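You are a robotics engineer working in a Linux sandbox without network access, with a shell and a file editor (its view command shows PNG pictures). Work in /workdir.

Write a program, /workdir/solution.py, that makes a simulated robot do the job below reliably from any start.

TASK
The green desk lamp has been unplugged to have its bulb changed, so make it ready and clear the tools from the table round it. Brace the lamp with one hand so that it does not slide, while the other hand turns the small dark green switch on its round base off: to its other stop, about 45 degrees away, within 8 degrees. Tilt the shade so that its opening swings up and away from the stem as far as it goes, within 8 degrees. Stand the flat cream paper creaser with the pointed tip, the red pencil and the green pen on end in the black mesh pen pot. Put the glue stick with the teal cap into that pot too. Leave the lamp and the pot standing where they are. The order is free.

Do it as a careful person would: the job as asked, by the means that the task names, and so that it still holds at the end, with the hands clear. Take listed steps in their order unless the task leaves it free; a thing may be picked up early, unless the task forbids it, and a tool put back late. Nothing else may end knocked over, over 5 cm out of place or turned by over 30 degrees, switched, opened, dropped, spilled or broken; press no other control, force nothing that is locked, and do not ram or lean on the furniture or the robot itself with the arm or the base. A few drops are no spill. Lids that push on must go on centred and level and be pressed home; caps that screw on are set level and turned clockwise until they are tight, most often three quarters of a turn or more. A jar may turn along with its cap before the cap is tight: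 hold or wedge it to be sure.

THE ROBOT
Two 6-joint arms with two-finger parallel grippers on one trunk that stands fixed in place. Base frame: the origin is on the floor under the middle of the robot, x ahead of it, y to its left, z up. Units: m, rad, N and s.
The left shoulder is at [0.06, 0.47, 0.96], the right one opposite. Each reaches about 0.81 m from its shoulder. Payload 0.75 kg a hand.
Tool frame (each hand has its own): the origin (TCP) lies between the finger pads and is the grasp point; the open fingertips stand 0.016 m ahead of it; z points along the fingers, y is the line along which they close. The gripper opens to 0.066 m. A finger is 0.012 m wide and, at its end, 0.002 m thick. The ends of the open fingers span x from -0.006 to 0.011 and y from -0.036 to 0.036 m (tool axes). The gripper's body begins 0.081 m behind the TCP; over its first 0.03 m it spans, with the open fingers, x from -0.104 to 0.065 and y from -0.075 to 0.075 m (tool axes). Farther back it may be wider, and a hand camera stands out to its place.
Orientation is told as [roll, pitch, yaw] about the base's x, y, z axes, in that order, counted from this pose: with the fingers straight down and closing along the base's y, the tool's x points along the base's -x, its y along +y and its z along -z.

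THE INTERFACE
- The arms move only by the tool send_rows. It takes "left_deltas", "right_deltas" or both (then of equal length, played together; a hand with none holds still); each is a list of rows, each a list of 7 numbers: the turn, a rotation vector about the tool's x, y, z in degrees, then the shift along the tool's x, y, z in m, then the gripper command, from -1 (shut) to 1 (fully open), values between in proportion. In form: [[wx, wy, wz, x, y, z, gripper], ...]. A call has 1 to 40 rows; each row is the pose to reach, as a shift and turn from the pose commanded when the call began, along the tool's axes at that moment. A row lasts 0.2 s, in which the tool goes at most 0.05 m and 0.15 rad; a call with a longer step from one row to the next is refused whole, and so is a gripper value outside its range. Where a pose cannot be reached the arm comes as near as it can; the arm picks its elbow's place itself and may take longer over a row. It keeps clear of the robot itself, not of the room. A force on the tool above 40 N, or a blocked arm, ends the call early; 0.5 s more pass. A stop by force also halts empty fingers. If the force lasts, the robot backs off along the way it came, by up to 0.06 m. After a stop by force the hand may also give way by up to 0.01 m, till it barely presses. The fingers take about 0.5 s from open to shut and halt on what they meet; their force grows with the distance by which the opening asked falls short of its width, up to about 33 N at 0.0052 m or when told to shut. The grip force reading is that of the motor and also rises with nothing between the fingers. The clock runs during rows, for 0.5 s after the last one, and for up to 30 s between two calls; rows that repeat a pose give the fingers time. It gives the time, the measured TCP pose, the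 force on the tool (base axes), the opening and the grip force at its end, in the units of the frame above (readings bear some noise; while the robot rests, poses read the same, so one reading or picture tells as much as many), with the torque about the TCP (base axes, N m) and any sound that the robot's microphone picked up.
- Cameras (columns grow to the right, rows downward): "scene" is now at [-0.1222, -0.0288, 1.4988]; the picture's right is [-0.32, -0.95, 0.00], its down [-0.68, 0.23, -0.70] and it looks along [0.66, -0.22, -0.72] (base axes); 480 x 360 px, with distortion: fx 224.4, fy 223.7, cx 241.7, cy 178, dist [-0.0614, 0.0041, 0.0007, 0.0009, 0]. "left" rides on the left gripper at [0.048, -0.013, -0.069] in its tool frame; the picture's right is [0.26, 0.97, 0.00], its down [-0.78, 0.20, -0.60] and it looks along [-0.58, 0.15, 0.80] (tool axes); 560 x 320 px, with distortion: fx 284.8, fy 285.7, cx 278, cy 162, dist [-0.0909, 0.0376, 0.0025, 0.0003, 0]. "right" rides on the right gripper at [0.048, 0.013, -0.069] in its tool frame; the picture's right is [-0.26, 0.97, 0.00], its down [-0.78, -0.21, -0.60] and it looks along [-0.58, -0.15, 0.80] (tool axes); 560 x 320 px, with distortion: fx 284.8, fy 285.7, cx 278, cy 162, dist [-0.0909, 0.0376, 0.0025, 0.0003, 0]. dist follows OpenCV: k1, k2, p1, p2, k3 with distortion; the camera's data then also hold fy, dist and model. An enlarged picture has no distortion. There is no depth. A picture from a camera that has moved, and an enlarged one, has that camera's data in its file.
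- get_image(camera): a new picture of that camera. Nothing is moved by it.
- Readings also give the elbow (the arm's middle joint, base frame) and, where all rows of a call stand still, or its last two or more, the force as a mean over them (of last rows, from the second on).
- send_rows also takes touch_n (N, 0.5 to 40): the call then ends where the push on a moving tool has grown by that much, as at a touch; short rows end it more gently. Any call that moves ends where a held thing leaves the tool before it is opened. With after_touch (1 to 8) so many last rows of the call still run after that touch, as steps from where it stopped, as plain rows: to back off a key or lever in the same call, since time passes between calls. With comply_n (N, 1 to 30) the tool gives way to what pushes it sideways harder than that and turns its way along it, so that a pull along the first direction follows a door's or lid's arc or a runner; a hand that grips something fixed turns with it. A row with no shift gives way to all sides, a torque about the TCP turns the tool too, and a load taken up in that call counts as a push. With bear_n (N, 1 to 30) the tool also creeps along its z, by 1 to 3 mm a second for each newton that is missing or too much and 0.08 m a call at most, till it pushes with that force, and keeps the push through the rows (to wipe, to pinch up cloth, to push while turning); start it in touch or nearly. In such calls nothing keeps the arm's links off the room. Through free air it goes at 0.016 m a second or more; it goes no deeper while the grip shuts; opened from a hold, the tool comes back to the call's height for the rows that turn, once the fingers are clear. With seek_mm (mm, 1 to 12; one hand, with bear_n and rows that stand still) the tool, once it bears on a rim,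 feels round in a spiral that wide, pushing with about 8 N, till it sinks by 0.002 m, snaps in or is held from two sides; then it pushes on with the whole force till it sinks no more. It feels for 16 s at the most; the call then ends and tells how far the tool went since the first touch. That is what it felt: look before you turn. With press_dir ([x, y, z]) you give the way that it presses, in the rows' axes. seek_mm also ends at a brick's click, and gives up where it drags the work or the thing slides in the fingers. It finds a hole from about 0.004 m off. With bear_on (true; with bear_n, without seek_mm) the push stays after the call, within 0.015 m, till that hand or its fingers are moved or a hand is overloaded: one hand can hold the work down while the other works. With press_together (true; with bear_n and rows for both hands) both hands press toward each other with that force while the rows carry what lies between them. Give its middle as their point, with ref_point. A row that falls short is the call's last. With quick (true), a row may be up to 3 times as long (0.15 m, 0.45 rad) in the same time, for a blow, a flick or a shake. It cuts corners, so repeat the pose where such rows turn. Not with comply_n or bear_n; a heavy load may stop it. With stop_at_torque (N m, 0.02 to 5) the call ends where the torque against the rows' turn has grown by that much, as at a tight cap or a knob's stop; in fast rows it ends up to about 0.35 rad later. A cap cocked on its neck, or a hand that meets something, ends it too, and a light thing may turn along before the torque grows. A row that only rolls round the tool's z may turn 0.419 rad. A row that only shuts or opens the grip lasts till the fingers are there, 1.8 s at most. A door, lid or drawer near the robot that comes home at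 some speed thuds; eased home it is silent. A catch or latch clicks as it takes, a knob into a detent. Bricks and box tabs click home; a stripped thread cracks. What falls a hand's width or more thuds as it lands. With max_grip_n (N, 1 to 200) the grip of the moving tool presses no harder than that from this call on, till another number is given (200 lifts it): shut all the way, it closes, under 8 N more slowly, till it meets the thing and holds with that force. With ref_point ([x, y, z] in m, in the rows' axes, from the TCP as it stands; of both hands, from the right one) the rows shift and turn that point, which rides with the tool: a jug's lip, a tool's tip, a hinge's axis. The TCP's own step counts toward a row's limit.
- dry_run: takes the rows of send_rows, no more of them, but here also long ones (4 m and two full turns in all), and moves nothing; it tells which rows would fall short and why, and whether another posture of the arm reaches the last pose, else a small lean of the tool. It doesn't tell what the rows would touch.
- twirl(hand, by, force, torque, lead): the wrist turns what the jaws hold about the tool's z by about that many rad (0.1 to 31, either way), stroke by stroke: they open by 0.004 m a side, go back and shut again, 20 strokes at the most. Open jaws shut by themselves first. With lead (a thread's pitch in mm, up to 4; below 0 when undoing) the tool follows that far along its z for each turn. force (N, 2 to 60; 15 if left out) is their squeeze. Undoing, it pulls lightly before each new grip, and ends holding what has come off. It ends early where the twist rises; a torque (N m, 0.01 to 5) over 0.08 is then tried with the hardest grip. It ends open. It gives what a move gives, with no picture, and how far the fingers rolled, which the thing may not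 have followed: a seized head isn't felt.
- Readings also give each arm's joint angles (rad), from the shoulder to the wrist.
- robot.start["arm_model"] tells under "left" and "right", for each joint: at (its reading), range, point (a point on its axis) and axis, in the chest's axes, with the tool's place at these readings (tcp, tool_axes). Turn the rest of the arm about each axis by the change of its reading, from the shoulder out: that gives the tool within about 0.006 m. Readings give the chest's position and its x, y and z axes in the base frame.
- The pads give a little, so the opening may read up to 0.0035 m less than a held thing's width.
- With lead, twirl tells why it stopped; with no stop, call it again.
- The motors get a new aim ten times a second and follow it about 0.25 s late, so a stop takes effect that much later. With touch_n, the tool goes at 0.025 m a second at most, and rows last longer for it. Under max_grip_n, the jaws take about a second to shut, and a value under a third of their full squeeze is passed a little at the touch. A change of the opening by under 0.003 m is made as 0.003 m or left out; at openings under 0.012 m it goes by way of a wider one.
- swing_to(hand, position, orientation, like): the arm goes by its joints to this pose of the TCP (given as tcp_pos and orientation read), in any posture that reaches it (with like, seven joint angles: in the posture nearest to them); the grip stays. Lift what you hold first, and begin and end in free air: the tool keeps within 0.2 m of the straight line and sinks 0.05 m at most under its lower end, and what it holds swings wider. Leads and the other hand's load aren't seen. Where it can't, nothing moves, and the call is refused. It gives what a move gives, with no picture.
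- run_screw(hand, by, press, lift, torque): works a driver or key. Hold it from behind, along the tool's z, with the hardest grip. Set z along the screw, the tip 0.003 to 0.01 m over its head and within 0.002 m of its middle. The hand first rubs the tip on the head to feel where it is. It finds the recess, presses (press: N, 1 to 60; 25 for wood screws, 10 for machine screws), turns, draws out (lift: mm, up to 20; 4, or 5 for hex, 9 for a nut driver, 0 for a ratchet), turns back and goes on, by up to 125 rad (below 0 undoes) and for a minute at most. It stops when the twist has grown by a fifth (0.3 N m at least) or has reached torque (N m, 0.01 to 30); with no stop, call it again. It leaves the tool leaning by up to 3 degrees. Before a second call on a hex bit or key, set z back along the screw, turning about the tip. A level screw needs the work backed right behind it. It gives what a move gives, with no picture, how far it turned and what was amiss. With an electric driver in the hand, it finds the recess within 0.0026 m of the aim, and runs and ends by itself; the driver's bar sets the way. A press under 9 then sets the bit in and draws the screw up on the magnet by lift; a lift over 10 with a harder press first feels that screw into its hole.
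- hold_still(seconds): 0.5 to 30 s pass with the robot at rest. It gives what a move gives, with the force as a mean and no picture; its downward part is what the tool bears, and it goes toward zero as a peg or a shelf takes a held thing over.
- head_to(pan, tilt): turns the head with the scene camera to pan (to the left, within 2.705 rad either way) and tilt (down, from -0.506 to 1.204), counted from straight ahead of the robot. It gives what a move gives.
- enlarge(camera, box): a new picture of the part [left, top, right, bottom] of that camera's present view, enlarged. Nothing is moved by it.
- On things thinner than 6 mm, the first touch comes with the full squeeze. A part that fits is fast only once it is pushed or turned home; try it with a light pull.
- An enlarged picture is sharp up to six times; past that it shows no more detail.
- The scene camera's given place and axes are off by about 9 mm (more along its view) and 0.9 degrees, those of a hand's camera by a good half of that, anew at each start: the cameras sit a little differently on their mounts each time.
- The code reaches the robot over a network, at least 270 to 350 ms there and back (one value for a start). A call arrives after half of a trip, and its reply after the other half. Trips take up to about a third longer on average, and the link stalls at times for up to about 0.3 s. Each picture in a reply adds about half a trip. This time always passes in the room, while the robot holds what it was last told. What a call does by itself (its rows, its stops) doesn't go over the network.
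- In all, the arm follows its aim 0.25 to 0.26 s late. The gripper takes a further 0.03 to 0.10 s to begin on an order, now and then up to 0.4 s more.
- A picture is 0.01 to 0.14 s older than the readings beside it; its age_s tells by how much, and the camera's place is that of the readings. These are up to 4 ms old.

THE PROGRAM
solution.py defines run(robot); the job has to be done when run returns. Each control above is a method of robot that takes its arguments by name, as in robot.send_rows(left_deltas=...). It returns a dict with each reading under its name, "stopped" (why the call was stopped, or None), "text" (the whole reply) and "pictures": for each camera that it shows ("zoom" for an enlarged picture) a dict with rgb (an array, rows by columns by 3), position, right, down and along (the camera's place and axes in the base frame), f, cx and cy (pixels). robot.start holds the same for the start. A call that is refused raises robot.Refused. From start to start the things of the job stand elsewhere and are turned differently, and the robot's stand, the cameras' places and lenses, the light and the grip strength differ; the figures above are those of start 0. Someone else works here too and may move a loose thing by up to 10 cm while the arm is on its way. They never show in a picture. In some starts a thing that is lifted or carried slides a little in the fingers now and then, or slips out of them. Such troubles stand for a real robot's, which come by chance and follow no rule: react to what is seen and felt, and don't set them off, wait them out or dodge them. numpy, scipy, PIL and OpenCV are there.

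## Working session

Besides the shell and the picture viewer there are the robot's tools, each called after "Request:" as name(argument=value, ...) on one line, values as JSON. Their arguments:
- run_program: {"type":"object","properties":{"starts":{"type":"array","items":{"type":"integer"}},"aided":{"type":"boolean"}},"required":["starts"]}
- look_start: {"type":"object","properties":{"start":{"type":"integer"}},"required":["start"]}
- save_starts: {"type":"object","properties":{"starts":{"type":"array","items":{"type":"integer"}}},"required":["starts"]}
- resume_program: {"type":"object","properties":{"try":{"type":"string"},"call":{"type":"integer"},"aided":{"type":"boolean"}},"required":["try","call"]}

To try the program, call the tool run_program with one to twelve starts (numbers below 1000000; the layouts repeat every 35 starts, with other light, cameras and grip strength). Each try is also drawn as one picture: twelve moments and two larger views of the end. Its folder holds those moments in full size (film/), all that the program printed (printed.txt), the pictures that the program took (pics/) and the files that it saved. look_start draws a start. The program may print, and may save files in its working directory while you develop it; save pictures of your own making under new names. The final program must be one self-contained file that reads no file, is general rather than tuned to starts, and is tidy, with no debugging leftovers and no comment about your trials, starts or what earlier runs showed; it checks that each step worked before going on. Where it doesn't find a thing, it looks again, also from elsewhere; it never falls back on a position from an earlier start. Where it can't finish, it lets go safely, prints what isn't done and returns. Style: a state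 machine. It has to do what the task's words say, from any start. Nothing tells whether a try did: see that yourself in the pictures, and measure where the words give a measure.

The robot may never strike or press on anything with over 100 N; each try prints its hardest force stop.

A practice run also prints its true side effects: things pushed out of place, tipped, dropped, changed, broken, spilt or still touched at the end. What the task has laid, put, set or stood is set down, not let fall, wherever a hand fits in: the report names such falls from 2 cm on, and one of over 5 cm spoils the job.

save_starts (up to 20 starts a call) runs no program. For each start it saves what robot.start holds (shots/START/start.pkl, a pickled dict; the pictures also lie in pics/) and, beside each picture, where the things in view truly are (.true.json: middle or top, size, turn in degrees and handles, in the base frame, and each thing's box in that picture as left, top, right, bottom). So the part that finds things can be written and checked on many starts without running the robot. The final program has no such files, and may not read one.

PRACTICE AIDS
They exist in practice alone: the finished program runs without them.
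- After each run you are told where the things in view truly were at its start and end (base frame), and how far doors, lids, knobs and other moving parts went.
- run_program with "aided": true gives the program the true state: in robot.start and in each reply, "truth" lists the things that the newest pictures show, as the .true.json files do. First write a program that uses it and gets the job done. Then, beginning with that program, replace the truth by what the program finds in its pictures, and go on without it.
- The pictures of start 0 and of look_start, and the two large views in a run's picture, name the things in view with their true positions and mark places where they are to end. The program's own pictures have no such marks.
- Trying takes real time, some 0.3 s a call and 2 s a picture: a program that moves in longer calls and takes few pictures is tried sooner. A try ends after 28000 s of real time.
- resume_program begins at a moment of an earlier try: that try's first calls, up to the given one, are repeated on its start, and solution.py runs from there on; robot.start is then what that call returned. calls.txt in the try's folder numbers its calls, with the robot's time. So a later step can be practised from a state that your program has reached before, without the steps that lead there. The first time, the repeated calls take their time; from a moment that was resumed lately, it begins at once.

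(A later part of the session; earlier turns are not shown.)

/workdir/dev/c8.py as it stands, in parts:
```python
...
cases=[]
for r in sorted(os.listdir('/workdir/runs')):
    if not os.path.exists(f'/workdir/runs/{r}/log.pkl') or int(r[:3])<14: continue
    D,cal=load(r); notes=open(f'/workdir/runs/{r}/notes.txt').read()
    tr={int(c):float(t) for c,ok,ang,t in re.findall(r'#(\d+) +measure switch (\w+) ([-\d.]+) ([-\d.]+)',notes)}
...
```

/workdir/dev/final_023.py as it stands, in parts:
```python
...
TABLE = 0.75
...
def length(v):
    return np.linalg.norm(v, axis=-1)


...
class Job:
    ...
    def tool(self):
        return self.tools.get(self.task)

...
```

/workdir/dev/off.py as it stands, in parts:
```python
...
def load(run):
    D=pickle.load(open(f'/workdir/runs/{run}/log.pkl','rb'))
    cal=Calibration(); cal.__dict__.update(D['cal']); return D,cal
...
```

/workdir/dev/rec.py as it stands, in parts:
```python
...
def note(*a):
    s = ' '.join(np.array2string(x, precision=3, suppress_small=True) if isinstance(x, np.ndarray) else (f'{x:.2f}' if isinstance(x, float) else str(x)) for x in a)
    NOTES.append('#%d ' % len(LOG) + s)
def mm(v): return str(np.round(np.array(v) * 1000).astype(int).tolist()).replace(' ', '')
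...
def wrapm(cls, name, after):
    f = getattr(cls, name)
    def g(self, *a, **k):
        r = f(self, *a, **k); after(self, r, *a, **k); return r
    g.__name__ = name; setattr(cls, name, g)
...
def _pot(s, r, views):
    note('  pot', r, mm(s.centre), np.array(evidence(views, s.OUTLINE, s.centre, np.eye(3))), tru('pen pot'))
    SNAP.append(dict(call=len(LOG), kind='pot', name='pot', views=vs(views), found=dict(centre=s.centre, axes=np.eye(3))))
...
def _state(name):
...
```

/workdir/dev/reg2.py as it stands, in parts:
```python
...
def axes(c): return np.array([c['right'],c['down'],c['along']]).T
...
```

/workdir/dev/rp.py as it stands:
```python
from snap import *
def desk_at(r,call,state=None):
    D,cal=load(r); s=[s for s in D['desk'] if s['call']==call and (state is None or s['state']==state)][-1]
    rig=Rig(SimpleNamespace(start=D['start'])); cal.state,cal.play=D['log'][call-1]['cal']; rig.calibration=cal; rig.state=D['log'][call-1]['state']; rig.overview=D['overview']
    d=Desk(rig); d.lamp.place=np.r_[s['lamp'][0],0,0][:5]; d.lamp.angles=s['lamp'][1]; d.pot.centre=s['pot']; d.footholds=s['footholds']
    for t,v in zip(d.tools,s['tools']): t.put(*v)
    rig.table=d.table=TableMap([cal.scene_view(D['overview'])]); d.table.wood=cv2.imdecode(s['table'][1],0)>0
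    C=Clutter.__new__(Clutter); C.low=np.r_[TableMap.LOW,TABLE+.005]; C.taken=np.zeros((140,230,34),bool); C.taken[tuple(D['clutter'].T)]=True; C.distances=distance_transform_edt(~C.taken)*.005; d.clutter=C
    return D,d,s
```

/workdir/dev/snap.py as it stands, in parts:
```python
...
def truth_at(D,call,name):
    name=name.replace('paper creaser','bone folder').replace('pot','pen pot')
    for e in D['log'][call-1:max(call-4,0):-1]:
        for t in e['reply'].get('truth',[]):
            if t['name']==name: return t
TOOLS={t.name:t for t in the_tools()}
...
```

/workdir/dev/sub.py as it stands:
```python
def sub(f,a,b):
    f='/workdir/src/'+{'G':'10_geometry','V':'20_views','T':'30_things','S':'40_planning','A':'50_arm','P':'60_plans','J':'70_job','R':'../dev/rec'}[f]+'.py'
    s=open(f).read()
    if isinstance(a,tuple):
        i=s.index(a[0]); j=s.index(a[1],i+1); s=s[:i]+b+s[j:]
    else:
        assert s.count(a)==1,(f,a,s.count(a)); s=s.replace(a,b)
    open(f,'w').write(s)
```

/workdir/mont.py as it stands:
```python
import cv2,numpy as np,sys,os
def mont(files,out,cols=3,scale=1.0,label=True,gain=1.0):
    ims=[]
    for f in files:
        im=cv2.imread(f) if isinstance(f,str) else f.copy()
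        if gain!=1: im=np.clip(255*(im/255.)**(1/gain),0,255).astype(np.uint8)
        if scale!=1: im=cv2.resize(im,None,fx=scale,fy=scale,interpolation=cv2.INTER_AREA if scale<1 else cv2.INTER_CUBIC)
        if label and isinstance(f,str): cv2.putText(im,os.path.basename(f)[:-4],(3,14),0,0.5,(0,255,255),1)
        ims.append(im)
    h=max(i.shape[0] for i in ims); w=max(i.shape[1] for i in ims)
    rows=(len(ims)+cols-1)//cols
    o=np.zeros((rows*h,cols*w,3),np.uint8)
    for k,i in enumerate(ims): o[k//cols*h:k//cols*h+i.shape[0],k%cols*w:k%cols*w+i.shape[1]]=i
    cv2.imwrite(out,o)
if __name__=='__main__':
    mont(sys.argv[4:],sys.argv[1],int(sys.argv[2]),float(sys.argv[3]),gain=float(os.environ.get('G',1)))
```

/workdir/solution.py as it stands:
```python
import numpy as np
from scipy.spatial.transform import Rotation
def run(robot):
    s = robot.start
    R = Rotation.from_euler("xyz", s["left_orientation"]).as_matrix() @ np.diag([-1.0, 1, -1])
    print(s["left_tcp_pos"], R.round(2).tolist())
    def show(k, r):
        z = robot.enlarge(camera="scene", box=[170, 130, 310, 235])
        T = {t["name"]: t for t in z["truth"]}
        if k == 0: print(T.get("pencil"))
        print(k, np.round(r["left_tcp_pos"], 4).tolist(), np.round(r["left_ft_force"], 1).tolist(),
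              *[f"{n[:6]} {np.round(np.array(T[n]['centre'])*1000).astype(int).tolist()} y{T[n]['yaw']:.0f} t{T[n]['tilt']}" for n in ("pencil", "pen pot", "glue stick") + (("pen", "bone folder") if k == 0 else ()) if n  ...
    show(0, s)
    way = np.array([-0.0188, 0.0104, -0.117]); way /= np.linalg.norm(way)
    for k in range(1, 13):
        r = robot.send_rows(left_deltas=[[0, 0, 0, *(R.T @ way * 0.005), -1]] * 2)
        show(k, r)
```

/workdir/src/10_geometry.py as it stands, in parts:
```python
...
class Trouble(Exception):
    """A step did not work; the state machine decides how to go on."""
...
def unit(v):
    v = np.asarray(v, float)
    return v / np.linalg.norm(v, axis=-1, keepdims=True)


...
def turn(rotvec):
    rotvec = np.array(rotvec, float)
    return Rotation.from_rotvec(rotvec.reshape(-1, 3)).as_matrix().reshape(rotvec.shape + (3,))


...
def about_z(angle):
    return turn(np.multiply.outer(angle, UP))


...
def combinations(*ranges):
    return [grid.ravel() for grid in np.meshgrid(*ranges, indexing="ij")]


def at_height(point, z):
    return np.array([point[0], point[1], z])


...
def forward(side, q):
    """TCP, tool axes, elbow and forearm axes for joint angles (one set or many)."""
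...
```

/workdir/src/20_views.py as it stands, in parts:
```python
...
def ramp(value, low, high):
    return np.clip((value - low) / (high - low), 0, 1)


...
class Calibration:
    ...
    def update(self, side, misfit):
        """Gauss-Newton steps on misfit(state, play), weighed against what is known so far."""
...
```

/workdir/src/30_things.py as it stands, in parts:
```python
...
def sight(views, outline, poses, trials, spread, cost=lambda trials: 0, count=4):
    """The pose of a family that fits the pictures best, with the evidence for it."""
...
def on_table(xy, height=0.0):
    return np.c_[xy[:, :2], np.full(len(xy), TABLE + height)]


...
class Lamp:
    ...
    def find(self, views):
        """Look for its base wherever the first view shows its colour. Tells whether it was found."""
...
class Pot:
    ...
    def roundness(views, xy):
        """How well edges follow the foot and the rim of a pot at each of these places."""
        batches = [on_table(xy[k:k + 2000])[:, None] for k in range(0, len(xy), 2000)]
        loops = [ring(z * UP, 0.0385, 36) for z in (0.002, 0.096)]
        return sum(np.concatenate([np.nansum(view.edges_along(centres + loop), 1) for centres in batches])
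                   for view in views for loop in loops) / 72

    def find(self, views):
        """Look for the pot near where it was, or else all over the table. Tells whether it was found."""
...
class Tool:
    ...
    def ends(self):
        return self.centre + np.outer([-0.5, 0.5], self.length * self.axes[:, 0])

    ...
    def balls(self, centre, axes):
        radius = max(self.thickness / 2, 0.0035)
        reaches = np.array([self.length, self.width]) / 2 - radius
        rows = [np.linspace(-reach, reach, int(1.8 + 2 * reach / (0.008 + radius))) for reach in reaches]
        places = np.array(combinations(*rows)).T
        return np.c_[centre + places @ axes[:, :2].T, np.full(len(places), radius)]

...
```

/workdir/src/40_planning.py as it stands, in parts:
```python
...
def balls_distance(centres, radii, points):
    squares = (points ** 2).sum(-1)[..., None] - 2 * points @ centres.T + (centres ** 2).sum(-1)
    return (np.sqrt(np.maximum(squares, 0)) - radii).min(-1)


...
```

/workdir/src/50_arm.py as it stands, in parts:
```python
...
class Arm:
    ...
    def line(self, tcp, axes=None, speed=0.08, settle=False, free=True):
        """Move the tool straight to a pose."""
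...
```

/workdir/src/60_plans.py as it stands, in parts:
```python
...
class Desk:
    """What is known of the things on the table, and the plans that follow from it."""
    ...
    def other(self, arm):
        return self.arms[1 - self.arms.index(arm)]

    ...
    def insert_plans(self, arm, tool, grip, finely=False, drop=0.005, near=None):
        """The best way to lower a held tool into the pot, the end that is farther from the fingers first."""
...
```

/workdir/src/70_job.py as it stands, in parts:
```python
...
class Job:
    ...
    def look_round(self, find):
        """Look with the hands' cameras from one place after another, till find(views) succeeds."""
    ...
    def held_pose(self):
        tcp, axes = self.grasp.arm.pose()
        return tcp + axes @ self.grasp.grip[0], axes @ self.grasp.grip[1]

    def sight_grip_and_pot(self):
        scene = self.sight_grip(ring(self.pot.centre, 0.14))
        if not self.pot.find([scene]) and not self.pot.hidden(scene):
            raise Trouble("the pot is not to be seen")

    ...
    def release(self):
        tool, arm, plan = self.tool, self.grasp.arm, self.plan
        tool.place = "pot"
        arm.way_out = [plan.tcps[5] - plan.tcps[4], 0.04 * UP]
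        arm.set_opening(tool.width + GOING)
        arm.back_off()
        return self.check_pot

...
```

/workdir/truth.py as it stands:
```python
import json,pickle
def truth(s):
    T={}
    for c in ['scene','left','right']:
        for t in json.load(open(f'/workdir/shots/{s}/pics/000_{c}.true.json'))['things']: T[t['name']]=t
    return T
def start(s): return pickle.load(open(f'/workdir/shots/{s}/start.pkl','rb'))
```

```bash
cd /workdir && cp dev/final_023.py solution.py && cd dev && cat > i1.py <<'EOF'
from snap import *
import os,re
rows=[]
def axis(t):
    y,p=np.radians([t['yaw'],t['tilt']]); return np.array([np.cos(y)*np.cos(p),np.sin(y)*np.cos(p),np.sin(p)])
for r in sorted(os.listdir('/workdir/runs')):
    if not os.path.exists(f'/workdir/runs/{r}/log.pkl') or int(r[:3])<16: continue
    D,cal=load(r); notes=open(f'/workdir/runs/{r}/notes.txt').read()
    ins=[(int(c),eval(f),np.array([float(x) for x in u.split()]),float(m)) for c,m,f,u in re.findall(r'#(\d+) +insert \w az\S+ t\S+ (\S+) (\[.*?\]) \[(.*?)\]',notes)]
    for k,d in enumerate(D['desk']):
        if d['state']!='insert' or d['task']=='glue stick': continue
        c=d['call']; T=truth_at(D,c,d['task']); G=truth_at(D,c,'glue stick'); P=truth_at(D,c,'pot')
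        if T is None or P is None: continue
        _,feet,up,m=[i for i in ins if i[0]<=c][-1]; feet=np.array(feet)/1000; tool=TOOLS[d['task']]
        plan=(feet+up*(0.099-feet[2])/up[2])[:2]
        a=axis(T); a=a*np.sign(a[2]); foot=np.array(T['centre'])-a*tool.length/2
        true=(foot+up*(TABLE+0.099-foot[2])/up[2]-P['centre'])[:2]
        gb=(d['tools'][0][1]+d['tools'][0][2][:,0]*.0485*np.sign(d['tools'][0][2][2,0])-d['pot'])[:2] if d['tools'][0][0]=='pot' else np.array([1.,1])
        gt=(np.array(G['centre'])-P['centre'])[:2] if G else gb
        rad=tool.thickness/2
        mg=lambda p,g:(1000*(0.0365-length(p)-rad),1000*(length(p-g)-0.0123-rad))
        rows.append((r[4:].replace('start',''),c,d['task'][:6],m,*mg(plan,gb),*mg(true,gt),1000*length(true-plan),1000*(foot[2]-TABLE-0.004-feet[2]+.004-0.12),1000*length(gb-gt),D['desk'][k+1]['state']))
pickle.dump(rows,open('i1.pkl','wb'))
for name in ('pen','paper ','pencil'):
    A=np.array([r[3:11] for r in rows if r[2]==name]); print(name,len(A))
    for j,l in enumerate('merit plan_rim plan_cap true_rim true_cap err zerr glue_err'.split()): print('  ',l,np.percentile(A[:,j],[0,5,25,50,75,95,100]).round(1))
for r in rows:
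    if min(r[6:8])<3 or r[-1]!='release': print(*[round(x) if isinstance(x,float) else x for x in r])
EOF
python3 i1.py
```

```text
pen 47
   merit [1.4 2.4 2.6 2.7 2.7 2.8 3.1]
   plan_rim [ 6.5 13.8 14.6 14.9 15.  22.4 23.3]
   plan_cap [   9.1   12.4   15.1   17.5   19.8   21.5 1398. ]
   true_rim [-8.4 -5.2  0.2  9.3 14.8 22.3 26.2]
   true_cap [  6.4   9.2  17.1  21.7  29.5  40.4 335.6]
   err [ 0.3  1.4  2.9 12.8 21.7 24.2 25.5]
   zerr [-8.9 -7.1 -4.3 -2.   0.5  3.3  8. ]
   glue_err [   0.4    0.6    1.1    1.4    1.9    3.  1711.3]
paper  47
   merit [-0.3  0.7  1.3  1.8  2.1  2.3  2.3]
   plan_rim [ 5.7  8.4 11.9 15.6 17.4 22.  25. ]
   plan_cap [   2.8    7.    14.4   19.5   25.9   28.3 1390.4]
   true_rim [-16.  -11.4   4.3  11.9  14.8  19.2  21. ]
   true_cap [  0.    2.   15.2  24.5  29.7  52.5 379.5]
   err [ 0.5  1.   2.2 15.  24.4 27.3 32.6]
   zerr [-15.7  -7.9  -4.1  -2.4  -0.3   3.6   5.1]
   glue_err [   0.1    0.6    1.1    1.5    2.2    3.7 1711.3]
pencil 47
   merit [1.4 1.5 1.7 1.8 2.  2.2 2.3]
   plan_rim [ 3.3  3.3  4.4  7.8 10.9 22.1 22.3]
   plan_cap [   1.3    6.3   14.6   20.4   27.3   34.1 1416. ]
   true_rim [-20.8 -18.8  -3.    5.8  10.9  22.   25. ]
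   true_cap [ -2.5   5.5  15.9  23.2  37.1  47.8 330.9]
   err [ 0.2  1.   2.1  5.3 23.8 27.2 27.9]
   zerr [-7.9 -6.1 -3.9 -2.   0.7  2.7  6. ]
   glue_err [   0.4    0.8    1.3    1.7    2.4    3.9 1711.3]
22 147 pen 3 15 19 2 22 19 -7 2 release
22 207 paper  2 16 14 -7 24 25 1 2 release
22 240 pencil 2 3 32 3 29 1 -3 4 release
24 150 pen 3 15 18 2 24 21 -2 2 release
24 182 paper  0 12 5 1 0 23 -2 2 release
25 147 pen 3 15 17 -3 31 25 -6 1 release
25 247 pencil 2 4 20 -11 26 21 -1 1 release
28 164 pen 3 15 21 0 34 23 4 1 release
31 230 paper  2 19 19 13 1 25 -16 2 release
32 184 paper  0 25 3 21 1 4 -8 2 release
33 153 pen 3 15 20 -2 35 23 -3 1 release
11 150 pen 3 23 1398 -1 206 25 -9 1585 release
15 188 pen 3 15 20 1 25 21 -6 1 release
15 252 pencil 2 11 20 -3 16 27 2 1 release
26 209 paper  1 10 13 -7 29 23 -2 1 release
26 242 pencil 2 11 7 -2 14 25 1 2 release
27 170 pen 3 15 17 -2 26 23 2 2 release
27 245 paper  2 6 24 -16 42 24 -5 1 release
27 277 pencil 2 11 18 -4 38 28 -5 1 release
31 233 paper  2 17 1390 -7 380 33 1 1711 release
106 211 paper  2 11 26 -13 51 24 -1 1 release
106 243 pencil 2 10 27 -6 44 20 -3 0 release
111 273 pencil 1 3 29 -7 43 16 -4 1 release
112 254 pencil 2 4 27 1 28 8 -4 2 release
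116 154 pen 3 15 17 1 30 22 -6 1 release
116 210 paper  2 11 26 -15 53 26 -3 1 release
117 244 pencil 2 4 7 -19 20 27 0 2 release
118 257 pencil 2 4 28 -18 46 25 1 2 release
119 176 pen 3 14 19 -8 40 24 -3 1 release
119 238 pencil 2 11 27 -1 39 23 0 2 release
120 156 pen 3 15 13 1 19 22 3 1 release
120 264 pencil 2 11 21 -1 26 23 -1 1 release
123 259 pencil 2 4 34 -14 45 26 -4 3 release
124 258 pencil 2 22 17 22 -3 21 -2 1 release
125 148 pen 3 15 16 0 25 22 -6 1 release
125 181 paper  1 13 17 1 17 23 -6 1 release
126 178 pen 2 15 14 2 23 21 2 1 release
126 265 pencil 2 4 21 -20 48 26 -6 2 release
128 253 pencil 2 3 34 3 36 2 -3 2 release
129 194 pen 3 14 17 -8 36 23 1 1 release
129 262 pencil 2 4 34 -1 38 6 2 2 release
156 173 pen 3 15 18 0 32 23 -1 2 release
156 231 paper  2 12 23 0 26 27 -4 2 release
156 261 pencil 2 4 15 -21 43 27 1 3 release
130 146 pen 2 15 14 0 30 22 -4 2 release
131 238 pencil 2 11 20 -6 21 28 -3 3 release
132 157 pen 3 15 19 1 26 21 -1 2 release
132 249 pencil 2 11 26 -3 34 25 -3 1 release
133 176 pen 3 15 16 2 19 20 4 1 release
133 241 pencil 2 22 11 25 3 19 -2 2 release
135 228 pen 3 14 21 -6 41 21 -4 1 release
137 208 paper  2 17 17 1 29 25 -1 2 release
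137 239 pencil 1 3 28 -12 41 22 -6 1 release
138 150 pen 3 15 20 0 34 23 -1 1 release
164 154 pen 3 15 18 -1 29 21 -2 1 release
```

```bash
cd /workdir/dev && python3 - <<'EOF'
s=open('i1.py').read()
s=s.replace("a=axis(T); a=a*np.sign(a[2]); foot","""name,grip=d['grasp']; tcp,ax=forward(SIDES[name],d['joints'][name=='right'])[:2]; B=ax@grip[1]; sg=np.sign(B[2,0])
        w=np.array(combinations(*[np.radians(np.arange(-12,12.1,.25))]*2)).T; Rm=turn(np.c_[w,0*w[:,0]])@B
        yaw=np.radians(T['yaw']); off=np.abs(Rm[:,0,0]*np.sin(yaw)-Rm[:,1,0]*np.cos(yaw))+np.maximum(0,-(Rm[:,0,0]*np.cos(yaw)+Rm[:,1,0]*np.sin(yaw)))
        tl=np.degrees(np.arccos(Rm[:,2,2])); dt=np.minimum(abs(tl-T['tilt']),abs(180-tl-T['tilt'])+.0)
        a=Rm[np.argmin((off/.004)**2+(dt/.7)**2+(length(w)/.04)**2),:,0]*sg; foot""")
open('i1.py','w').write(s)
EOF
python3 i1.py
```

```text
pen 47
   merit [1.4 2.4 2.6 2.7 2.7 2.8 3.1]
   plan_rim [ 6.5 13.8 14.6 14.9 15.  22.4 23.3]
   plan_cap [   9.1   12.4   15.1   17.5   19.8   21.5 1398. ]
   true_rim [ 5.7 10.6 13.9 15.3 16.3 24.  26.4]
   true_cap [  6.6   9.   14.5  17.9  20.3  24.  336.2]
   err [ 0.2  0.6  1.6  2.1  3.4  6.6 12.9]
   zerr [-8.9 -6.8 -4.2 -1.9  0.7  3.5  8. ]
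   glue_err [   0.4    0.6    1.1    1.4    1.9    3.  1711.3]
paper  47
   merit [-0.3  0.7  1.3  1.8  2.1  2.3  2.3]
   plan_rim [ 5.7  8.4 11.9 15.6 17.4 22.  25. ]
   plan_cap [   2.8    7.    14.4   19.5   25.9   28.3 1390.4]
   true_rim [-2.1  7.1 11.1 14.8 19.  23.5 29.1]
   true_cap [ -1.5   4.5  13.   19.   25.2  33.  364.2]
   err [ 0.3  0.5  1.8  3.8  5.7  8.  16. ]
   zerr [-15.4  -7.6  -3.9  -2.   -0.1   3.7   5.1]
   glue_err [   0.1    0.6    1.1    1.5    2.2    3.7 1711.3]
pencil 47
   merit [1.4 1.5 1.7 1.8 2.  2.2 2.3]
   plan_rim [ 3.3  3.3  4.4  7.8 10.9 22.1 22.3]
   plan_cap [   1.3    6.3   14.6   20.4   27.3   34.1 1416. ]
   true_rim [ 0.5  2.6  4.6  7.2 11.4 22.5 26.7]
   true_cap [  0.2   4.1  12.4  20.6  27.6  36.4 331.1]
   err [ 0.3  0.9  1.6  2.9  4.1  6.  11. ]
   zerr [-8.  -6.  -3.4 -2.   1.   2.8  6. ]
   glue_err [   0.4    0.8    1.3    1.7    2.4    3.9 1711.3]
28 260 pencil 2 22 3 23 2 2 -2 1 release
32 184 paper  0 25 3 22 -2 4 -8 2 release
27 245 paper  2 6 24 -2 33 8 -4 1 release
112 254 pencil 2 4 27 2 27 6 -4 2 release
115 269 pencil 2 7 7 2 10 5 -1 2 release
129 262 pencil 2 4 34 0 37 4 2 2 release
138 210 pencil 2 22 1 22 0 2 1 2 release
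```

```bash
cd /workdir/dev && cat > i2.py <<'EOF'
from rp import *
import os
G=Desk.insert_plans.__globals__
out=[]
keep={}
def bp(arm,q,merits,count=1,**more): keep.update(merits=merits,**more); return []
G['best_plans']=bp
_j=G['judge']; G['judge']=lambda side,tcps,axes,spaces,bonus,most: _j(side,tcps,axes,spaces,bonus,9999)
runs=[r for r in sorted(os.listdir('/workdir/runs')) if os.path.exists(f'/workdir/runs/{r}/log.pkl') and int(r[:3])>=17]
for r in runs[int(sys.argv[1])::2]:
    D,_=load(r)
    for s in D['desk']:
        if s['state']!='insert' or s['task'] not in('pencil','paper creaser'): continue
        _,d,s=desk_at(r,s['call'],'insert'); tool=[t for t in d.tools if t.name==s['task']][0]; arm=d.rig.arms[s['grasp'][0]]; grip=s['grasp'][1]
        d.insert_plans(arm,tool,grip,finely=True)
        ok=np.isfinite(keep['merits']); K={k:v[ok] for k,v in keep.items()}
        out.append((r,s['call'],s['task'],K,grip,d.pot.centre,[(t.name,t.centre,t.axes) for t in d.tools if t.place=='pot']))
pickle.dump(out,open(f'i2_{sys.argv[1]}.pkl','wb'))
EOF
time (python3 i2.py 0 & python3 i2.py 1; wait)
```

```text
real	1m35.074s
user	2m44.449s
sys	0m8.646s
```

```bash
cd /workdir/runs/023_start143 && grep -n hold_still calls.txt; ls pics | grep png | tail -32 | tr '\n' ' '
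```

```text
241:241 720.1 s hold_still
230_left.png 231_zoom.png 237_left.png 238_zoom.png 241_left.png 242_zoom.png 246_left.png 247_zoom.png 254_left.png 256_zoom.png 257_zoom.png 258_zoom.png 259_zoom.png 262_left.png 263_zoom.png 271_left.png 272_zoom.png 274_left.png 275_zoom.png 280_left.png 281_zoom.png 285_left.png 286_zoom.png 288_left.png 289_zoom.png 294_left.png 295_zoom.png 302_left.png 304_zoom.png 305_zoom.png 306_zoom.png 307_zoom.png 
```

```bash
cd /workdir/runs/023_start143/pics && rm -f /workdir/v/a.png && G=1.5 python3 /workdir/mont.py /workdir/v/a.png 3 0.8 254_left.png 275_zoom.png 281_zoom.png 286_zoom.png 289_zoom.png 295_zoom.png; cd /workdir/dev && cat > i3.py <<'EOF'
from snap import *
C=pickle.load(open('i2_0.pkl','rb'))+pickle.load(open('i2_1.pkl','rb'))
R=[]
for r,c,name,K,grip,pot,inside in C:
    tool=TOOLS[name]; feet,up=K['feet'],K['upward']; across=K['axes']@grip[1][:,1]
    pts=feet[:,None]+across[:,None]*(np.array([-.5,0,.5])*(tool.width-tool.thickness))[:,None]
    at=lambda z: pts+(up*((z-feet[:,2])/up[:,2])[:,None])[:,None]
    rim=(0.0365-length((at(TABLE+.098)-pot)[...,:2])).min(1)-tool.thickness/2; top=np.ones(len(feet)); side=np.ones(len(feet))
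    for n,ce,ax in inside:
        o=TOOLS[n]; e=ce+ax[:,0]*np.sign(ax[2,0])*o.length/2
        top=np.minimum(top,length(at(e[2])-e).min(1)-o.thickness/2-tool.thickness/2)
        if n!='glue stick':
            b=o.balls(ce,ax)
            side=np.minimum(side,np.min([balls_distance(b[:,:3],b[:,3],at(TABLE+z)).min(1) for z in np.arange(.012,.15,.008)],0)-tool.thickness/2)
    R.append((name,K['merits'],rim,top,side))
pickle.dump(R,open('i3.pkl','wb'))
for name in ('paper creaser','pencil'):
  for lab,f in {'none':lambda e:0,'3,10,1':lambda e:3*ramp(e,.010,0),'3,12,1':lambda e:3*ramp(e,.012,0),'5,12,2':lambda e:5*ramp(e,.012,0)**2,'5,12,1':lambda e:5*ramp(e,.012,0),'4,14,2':lambda e:4*ramp(e,.014,0)**2,'8,14,2':lambda e:8*ramp(e,.014,0)**2}.items():
    A=[]
    for n,m,rim,top,side in R:
        if n!=name: continue
        e=np.minimum(rim,top); k=np.argmax(m-f(e)); A.append((1000*e[k],1000*side[k],m[k]))
    A=np.array(A); print(name[:6],lab,'entry',np.percentile(A[:,0],[0,5,25,50]).round(1),'side',np.percentile(A[:,1],[0,5,15,25,50]).round(1),'merit',np.percentile(A[:,2],[0,25,50]).round(1))
EOF
python3 i3.py
```

```text
paper  none entry [1.5 4.4 6.7 8.2] side [0.9 4.2 5.7 6.5 9. ] merit [0.7 1.5 1.9]
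paper  3,10,1 entry [ 7.6  8.7  9.3 10.6] side [-0.3  1.   3.   5.2  7.2] merit [0.  1.3 1.7]
paper  3,12,1 entry [ 7.6  9.  12.2 12.2] side [-0.3  0.9  2.1  3.1  7. ] merit [0.  1.1 1.6]
paper  5,12,2 entry [ 7.6  8.1  9.2 11.3] side [-0.3  1.   3.5  5.9  7.6] merit [0.  1.3 1.7]
paper  5,12,1 entry [ 9.2 10.9 12.2 12.4] side [-4.7 -1.7  1.5  2.9  6.8] merit [-0.5  0.9  1.6]
paper  4,14,2 entry [ 7.6  8.1  9.4 12.2] side [-0.3  1.   3.4  4.8  7.6] merit [0.  1.3 1.7]
paper  8,14,2 entry [ 9.2 10.9 12.2 13.6] side [-2.9 -1.2  1.5  2.6  6.6] merit [-0.6  0.9  1.6]
pencil none entry [1.  3.9 4.7 7.7] side [0.5 3.1 4.5 5.4 7.5] merit [1.4 1.7 1.9]
pencil 3,10,1 entry [ 9.7  9.8 11.  11. ] side [-3.8 -0.4  1.3  3.4  5.7] merit [0.3 1.5 1.7]
pencil 3,12,1 entry [ 6.1 10.1 11.  11. ] side [-4.6  0.1  1.8  2.9  5.6] merit [0.1 1.5 1.6]
pencil 5,12,2 entry [ 7.8  9.8 11.  11. ] side [-3.8  0.1  2.1  3.4  5.8] merit [0.3 1.5 1.7]
pencil 5,12,1 entry [ 9.7 10.8 11.  12.6] side [-4.6 -0.5  1.3  2.   4.4] merit [0.1 1.4 1.6]
pencil 4,14,2 entry [ 7.8  9.9 11.  11. ] side [-3.8  0.1  2.1  3.3  5.7] merit [0.3 1.5 1.7]
pencil 8,14,2 entry [ 9.7 10.3 11.  12.6] side [-4.6 -0.5  1.3  1.8  4.3] merit [0.1 1.5 1.6]
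```

View /workdir/v/a.png

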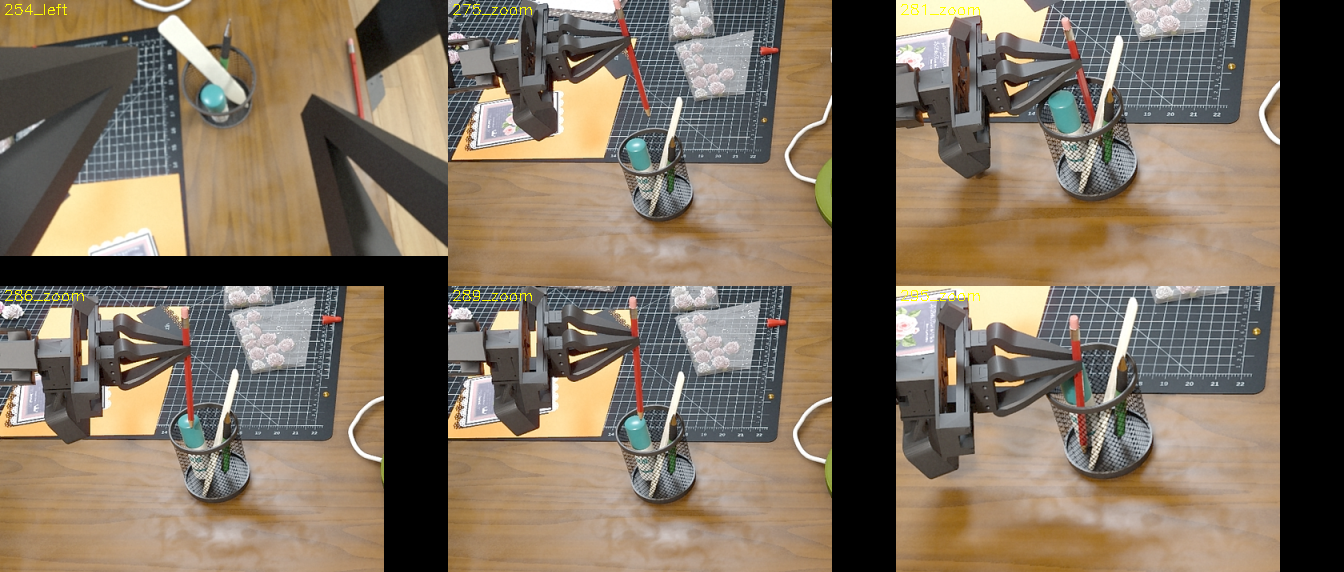

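```bash
cd /workdir/dev && sed -e "s/ or d\['task'\]=='glue stick'//" -e "s/('pen','paper ','pencil')/('glue s',)/" -e '/^for r in rows/,$d' i1.py > i4.py && python3 i4.py | grep -v -e cap -e glue_err; cat > i5.py <<'EOF'
from snap import *
import os,re
M=[];S=[]
for r in sorted(os.listdir('/workdir/runs')):
    if not os.path.exists(f'/workdir/runs/{r}/log.pkl') or int(r[:3])<16: continue
    D,cal=load(r); notes=open(f'/workdir/runs/{r}/notes.txt').read()
    for k,d in enumerate(D['desk']):
        if d['state']!='insert': continue
        n=D['desk'][k+1]; ms=[eval(m) for c,m in re.findall(r'#(\d+) +[lr] \S+ miss (\S+)',notes) if d['call']<int(c)<=n['call']]
        M.append(ms[-1]); t=TOOLS[d['task']]; S.append((round(1000*length(t.balls(*d['grasp'][1])-t.balls(*n['grasp'][1])).max()),d['task'][:6],r[9:],n['state']))
M=np.array(M); print(len(M),np.percentile(length(M),[50,75,90,95,99,100]).round(1),np.percentile(M[:,2],[0,5,50,95,100])); print([s for s in S if s[0]>0 or s[3]!='release'])
EOF
python3 i5.py
```

```text
glue s 47
   merit [-1.1  0.1  1.7  1.8  1.9  2.   2. ]
   plan_rim [ 5.6  5.7 14.9 14.9 20.2 20.5 20.5]
   true_rim [-0.6  2.6  6.4 10.5 13.1 19.5 21.4]
   err [ 3.2  5.3 10.3 12.8 15.6 17.1 17.5]
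   zerr [-9.5 -7.1 -5.1 -3.2 -0.6  3.2  4. ]
188 [1.4 2.1 2.4 2.8 3.6 9.4] [-3. -2.  0.  2.  9.]
[(8, 'pen', '22', 'release'), (7, 'pen', '32', 'release'), (6, 'pencil', '118', 'release'), (8, 'glue s', '120', 'release'), (7, 'pen', '120', 'release'), (6, 'glue s', '135', 'release')]
```

```bash
cd /workdir/dev && cat > e4.py <<'EOF'
from sub import sub
sub('P', '''    def insert_plans(self, arm''', '''    def mouth_gap(self, tool, feet, upward, across):
        """By how much a tool's foot, coming down to these places, misses the rim and the tops of the pot's tools."""
        edges = feet + np.multiply.outer([-0.5, 0, 0.5], (tool.width - tool.thickness) * across)

        def miss(point):
            return length(edges + upward * (point[2] - feet[:, 2:]) / upward[:, 2:] - point)

        gaps = [Pot.MOUTH - miss(self.pot.centre + Pot.HEIGHT * UP)]
        gaps += [miss(other.end(1)) - other.thickness / 2 for other in self.tools if other.place == "pot"]
        return np.min(gaps, (0, 1)) - tool.thickness / 2

    def insert_plans(self, arm''')
sub('P', 'np.array([Pot.HEIGHT + 0.022, 0.08, 0.04, 0])[:, None] * upward[:, None]', 'np.outer([Pot.HEIGHT + 0.022, 0.077, 0.04, 0], [1, 1, 1]) * upward[:, None]') if False else None
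sub('P', '''        tcps = (feet - axes @ foot)[:, None] + np.array([Pot.HEIGHT + 0.022, 0.08, 0.04, 0])[:, None] * upward[:, None]
''', '''        heights = np.array([Pot.HEIGHT + 0.022, Pot.HEIGHT - 0.016 - drop, 0.04, 0])
        tcps = (feet - axes @ foot)[:, None] + heights[:, None] * upward[:, None]
''')
sub('P', '''            bonus += 2 * (upward * axes[..., 2])[:, :2].sum(1)
''', '''            bonus += 2 * (upward * axes[..., 2])[:, :2].sum(1)
            bonus -= 5 * ramp(self.mouth_gap(tool, feet, upward, axes @ grip[1][:, 1]), 0.012, 0) ** 2
''')
sub('T', 'RADIUS, HEIGHT, FLOOR = 0.04, 0.098, 0.004', 'RADIUS, MOUTH, HEIGHT, FLOOR = 0.04, 0.0365, 0.098, 0.004')
sub('T', '''    def upright(self):''', '''    def end(self, way):
        """Its upper end (way 1) or its lower one (way -1)."""
        return max(self.ends(), key=lambda end: way * end[2])

    def upright(self):''')
sub('T', '''        self.centre, self.found = np.zeros(3), False

    def cones(self):
        return [(self.centre, self.centre + self.HEIGHT''', '''        self.centre, self.found, self.lost = np.zeros(3), False, False

    def cones(self):
        return [(self.centre, self.centre + self.HEIGHT''')
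sub('T', ('''    def find(self, views):
        """Look for the pot''', '''        needed = 0.45'''), '''    def find(self, views, anywhere=False):
        """Look for the pot near where it was, or else all over the table. Tells whether it was found."""
        nearby = self.found and not anywhere
        around, extent = (self.centre[:2], [0.13, 0.13]) if nearby else (np.array([0.48, 0.0]), [0.3, 0.5])
        trials = around + np.array(combinations(*[np.arange(-half, half, 0.004) for half in extent])).T
        best = sight(views, self.OUTLINE, lambda xy: (on_table(xy), about_z(0 * xy[:, 0])), trials, [0.002] * 2,
                     lambda xy: 0.15 * nearby * ramp(length(xy - around), 0.005, 0.03) - self.roundness(views, xy))
        stayed = nearby and length(best.centre - self.centre) < 0.02
''')
sub('J', ('''        if not self.pot.find([table]):
            self.pot.found''', '''        pot_views ='''), '''        self.pot.lost = not (self.pot.find([table]) or self.pot.find([table], True) or self.look_round(self.pot.find))
        if self.pot.lost:
            raise Trouble("the pot is not to be seen")
''')
sub('J', '''            return self.tools[task].place == "pot"
''', '''            return self.tools[task].place == "pot" and not self.pot.lost
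''')
sub('J', '''    # States: getting ready''', '''    def lower(self, tcp):
        """Lower the held tool along the planned way. Gives where its foot is then seen, from the pot's middle."""
        arm = self.grasp.arm
        arm.way_out = [self.plan.tcps[0] - tcp]
        arm.line(tcp, self.plan.axes, 0.06, free=False)
        self.sight_grip_and_pot()
        self.tool.put("hand", *self.held_pose())
        return self.tool.end(-1) - self.pot.centre

    # States: getting ready''')
sub('J', '''                self.plan.tcps = self.plan.tcps + self.pot.centre - pot - self.plan.axes @ moved
                return self.insert
''', '''                self.plan.tcps = self.plan.tcps + self.pot.centre - pot - self.plan.axes @ moved
                self.plan.feet = self.plan.feet + self.pot.centre - pot
                return self.enter
''')
sub('J', ('''    def insert(self):''', '''    def release(self):'''), '''    def enter(self):
        """Go only just past the rim at first: a foot that has caught on something would lever the pot over."""
        plan = self.plan
        self.grasp.arm.line(plan.tcps[0] - 0.01 * plan.upward, plan.axes, settle=True)
        meant = plan.feet + plan.tcps[1] - plan.tcps[3] - self.pot.centre
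        if length((self.lower(plan.tcps[1]) - meant) / [0.01, 0.01, 0.006]) > 1:
            raise Trouble(f"the {self.tool.name} did not pass the pot's mouth freely")
        return self.insert

    def insert(self):
        foot = self.lower(self.plan.tcps[3])
        if length(foot[:2]) > Pot.RADIUS - 0.002 or TABLE + foot[2] > self.plan.feet[2] + 0.018:
            raise Trouble(f"the {self.tool.name} did not go down into the pot")
        return self.release

''')
sub('R', "take aim insert", "take aim enter insert")
sub('R', "def _pot(s, r, views):", "def _pot(s, r, views, *a):")
sub('R', "def _state(name):", "wrapm(Job, 'lower', lambda s, r, tcp: note('  foot', mm(r), 'dev', mm(r - (s.plan.feet + tcp - s.plan.tcps[3] - s.pot.centre)), 'gap', mm(s.desk.mouth_gap(s.tool, s.plan.feet[None], s.plan.upward[None], (s.plan.axes @ s.grasp.grip[1][:, 1])[None]))))\ndef _state(name):")
EOF
python3 e4.py && cd .. && awk 'length>120' src/*.py; cat dev/off.py | head -20; cat dev/fake.py | head -60
```

```text
import sys,glob,pickle,time; sys.path.insert(0,'/workdir')
from mont import mont
exec('\n'.join(open(f).read() for f in sorted(glob.glob('/workdir/src/[1-9]*.py'))))
np.set_printoptions(precision=3,suppress=True,linewidth=200)
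def load(run):
    D=pickle.load(open(f'/workdir/runs/{run}/log.pkl','rb'))
    cal=Calibration(); cal.__dict__.update(D['cal']); return D,cal
def rq(e,h): return np.delete(np.array(e['state'][h+'_joint angles']),2)
def hand_pics(D):
    for k,e in enumerate(D['log']):
        if e['control']=='get_image' and e['kw']['camera'] in SIDES: h=e['kw']['camera']; yield k,e,h,e['reply']['pictures'][h]
def recal(run,verbose=True):
    """replay calibration offline"""
    D,old=load(run); cal=Calibration(); cal.mount=old.mount
    T=TableMap([cal.scene_view(t) for t in D['tiles']]); done=set(); V=[]; prev=None; msg=[]
    for k,e,h,p in hand_pics(D):
        s=SIDES[h]; q=rq(e,h)
        if s not in done: cal.fit_fingertips(s,[p]); done.add(s)
        if prev is not None and np.abs(q-prev).max()<1e-3: continue
        prev=q
from off import *
import truth as TR
def fake(s):
    T=TR.truth(s); robot=SimpleNamespace(start=TR.start(s)); rig=Rig(robot); rig.state=dict(rig.state)
    for h in SIDES: rig.state[h+'_joint angles']=list(np.insert(HOME,2,0))
    rig.table=TableMap([rig.calibration.scene_view(robot.start['pictures']['scene'])])
    d=Desk(rig); d.table=rig.table; L=T["green desk lamp"]; d.lamp.place=np.r_[L["centre"][:2],np.radians(L["yaw"]-90),0,0]
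    d.pot.centre=at_height(T['pen pot']['centre'],TABLE); d.clutter=SimpleNamespace(distance=lambda p:np.ones(p.shape[:-1]))
    for t in d.tools:
        tt=T.get(t.name.replace('paper creaser','bone folder'))
        if tt is None: continue
        c,a=t.resting(np.array([[*tt['centre'][:2],np.radians(tt['yaw'])]]),t.stands); t.put('table',c[0],a[0])
    d.footholds=np.array([e for c in d.lamp.cones()+d.pot.cones()+d.tool_cones('table') for e in c[:2] if e[2]<TABLE+.015])
    return d,T
def att(R): 
    z=R[:,2]; return f"az{np.degrees(bearing(z)):.0f} t{np.degrees(np.arccos(np.clip(-z[2],-1,1))):.0f}"
```

```bash
cd /workdir && cat > dev/sab.py <<'EOF'

_enter, SPOILT = Job.enter, set()
def enter(self):
    if self.task != 'glue stick' and self.task not in SPOILT:
        SPOILT.add(self.task); p = self.plan
        rng = np.random.default_rng(int(self.rig.state['clock'] * 10))
        now = p.feet + p.upward * (TABLE + 0.1 - p.feet[2]) / p.upward[2]
        cap = self.tools['glue stick'].end(1)
        kind = rng.integers(2)
        aim = cap + rng.uniform(0, 0.01) * unit(at_height(now - cap, 0)) if kind else self.pot.centre + 0.038 * unit(at_height(now - self.pot.centre, 0))
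        shift = at_height(aim - now, 0); p.tcps = p.tcps + shift; p.feet = p.feet + shift
        note('  SPOIL', 'cap' if kind else 'rim', mm(shift))
    return _enter(self)
Job.enter = enter
EOF
cat src/*.py dev/rec.py dev/sab.py > solution.py && cd dev && cat > t1.py <<'EOF'
from rp import *
D,_=load('022_start138'); s=[s for s in D['desk'] if s['state']=='insert' and s['task']=='pencil'][0]
_,d,s=desk_at('022_start138',s['call'],'insert'); tool=d.tools[3]; arm=d.rig.arms[s['grasp'][0]]; grip=s['grasp'][1]
p=d.insert_plans(arm,tool,grip,finely=True)[0]; print(p.merit,p.feet-d.pot.centre,p.upward,d.mouth_gap(tool,p.feet[None],p.upward[None],(p.axes@grip[1][:,1])[None]),p.tcps-p.tcps[3])
EOF
python3 t1.py
```

```text
0.9849837636441995 [0.    0.025 0.009] [-0.138 -0.08   0.987] [0.011] [[-0.017 -0.01   0.118]
 [-0.011 -0.006  0.076]
 [-0.006 -0.003  0.039]
 [ 0.     0.     0.   ]
 [ 0.     0.     0.   ]
 [ 0.018  0.018  0.03 ]]
```

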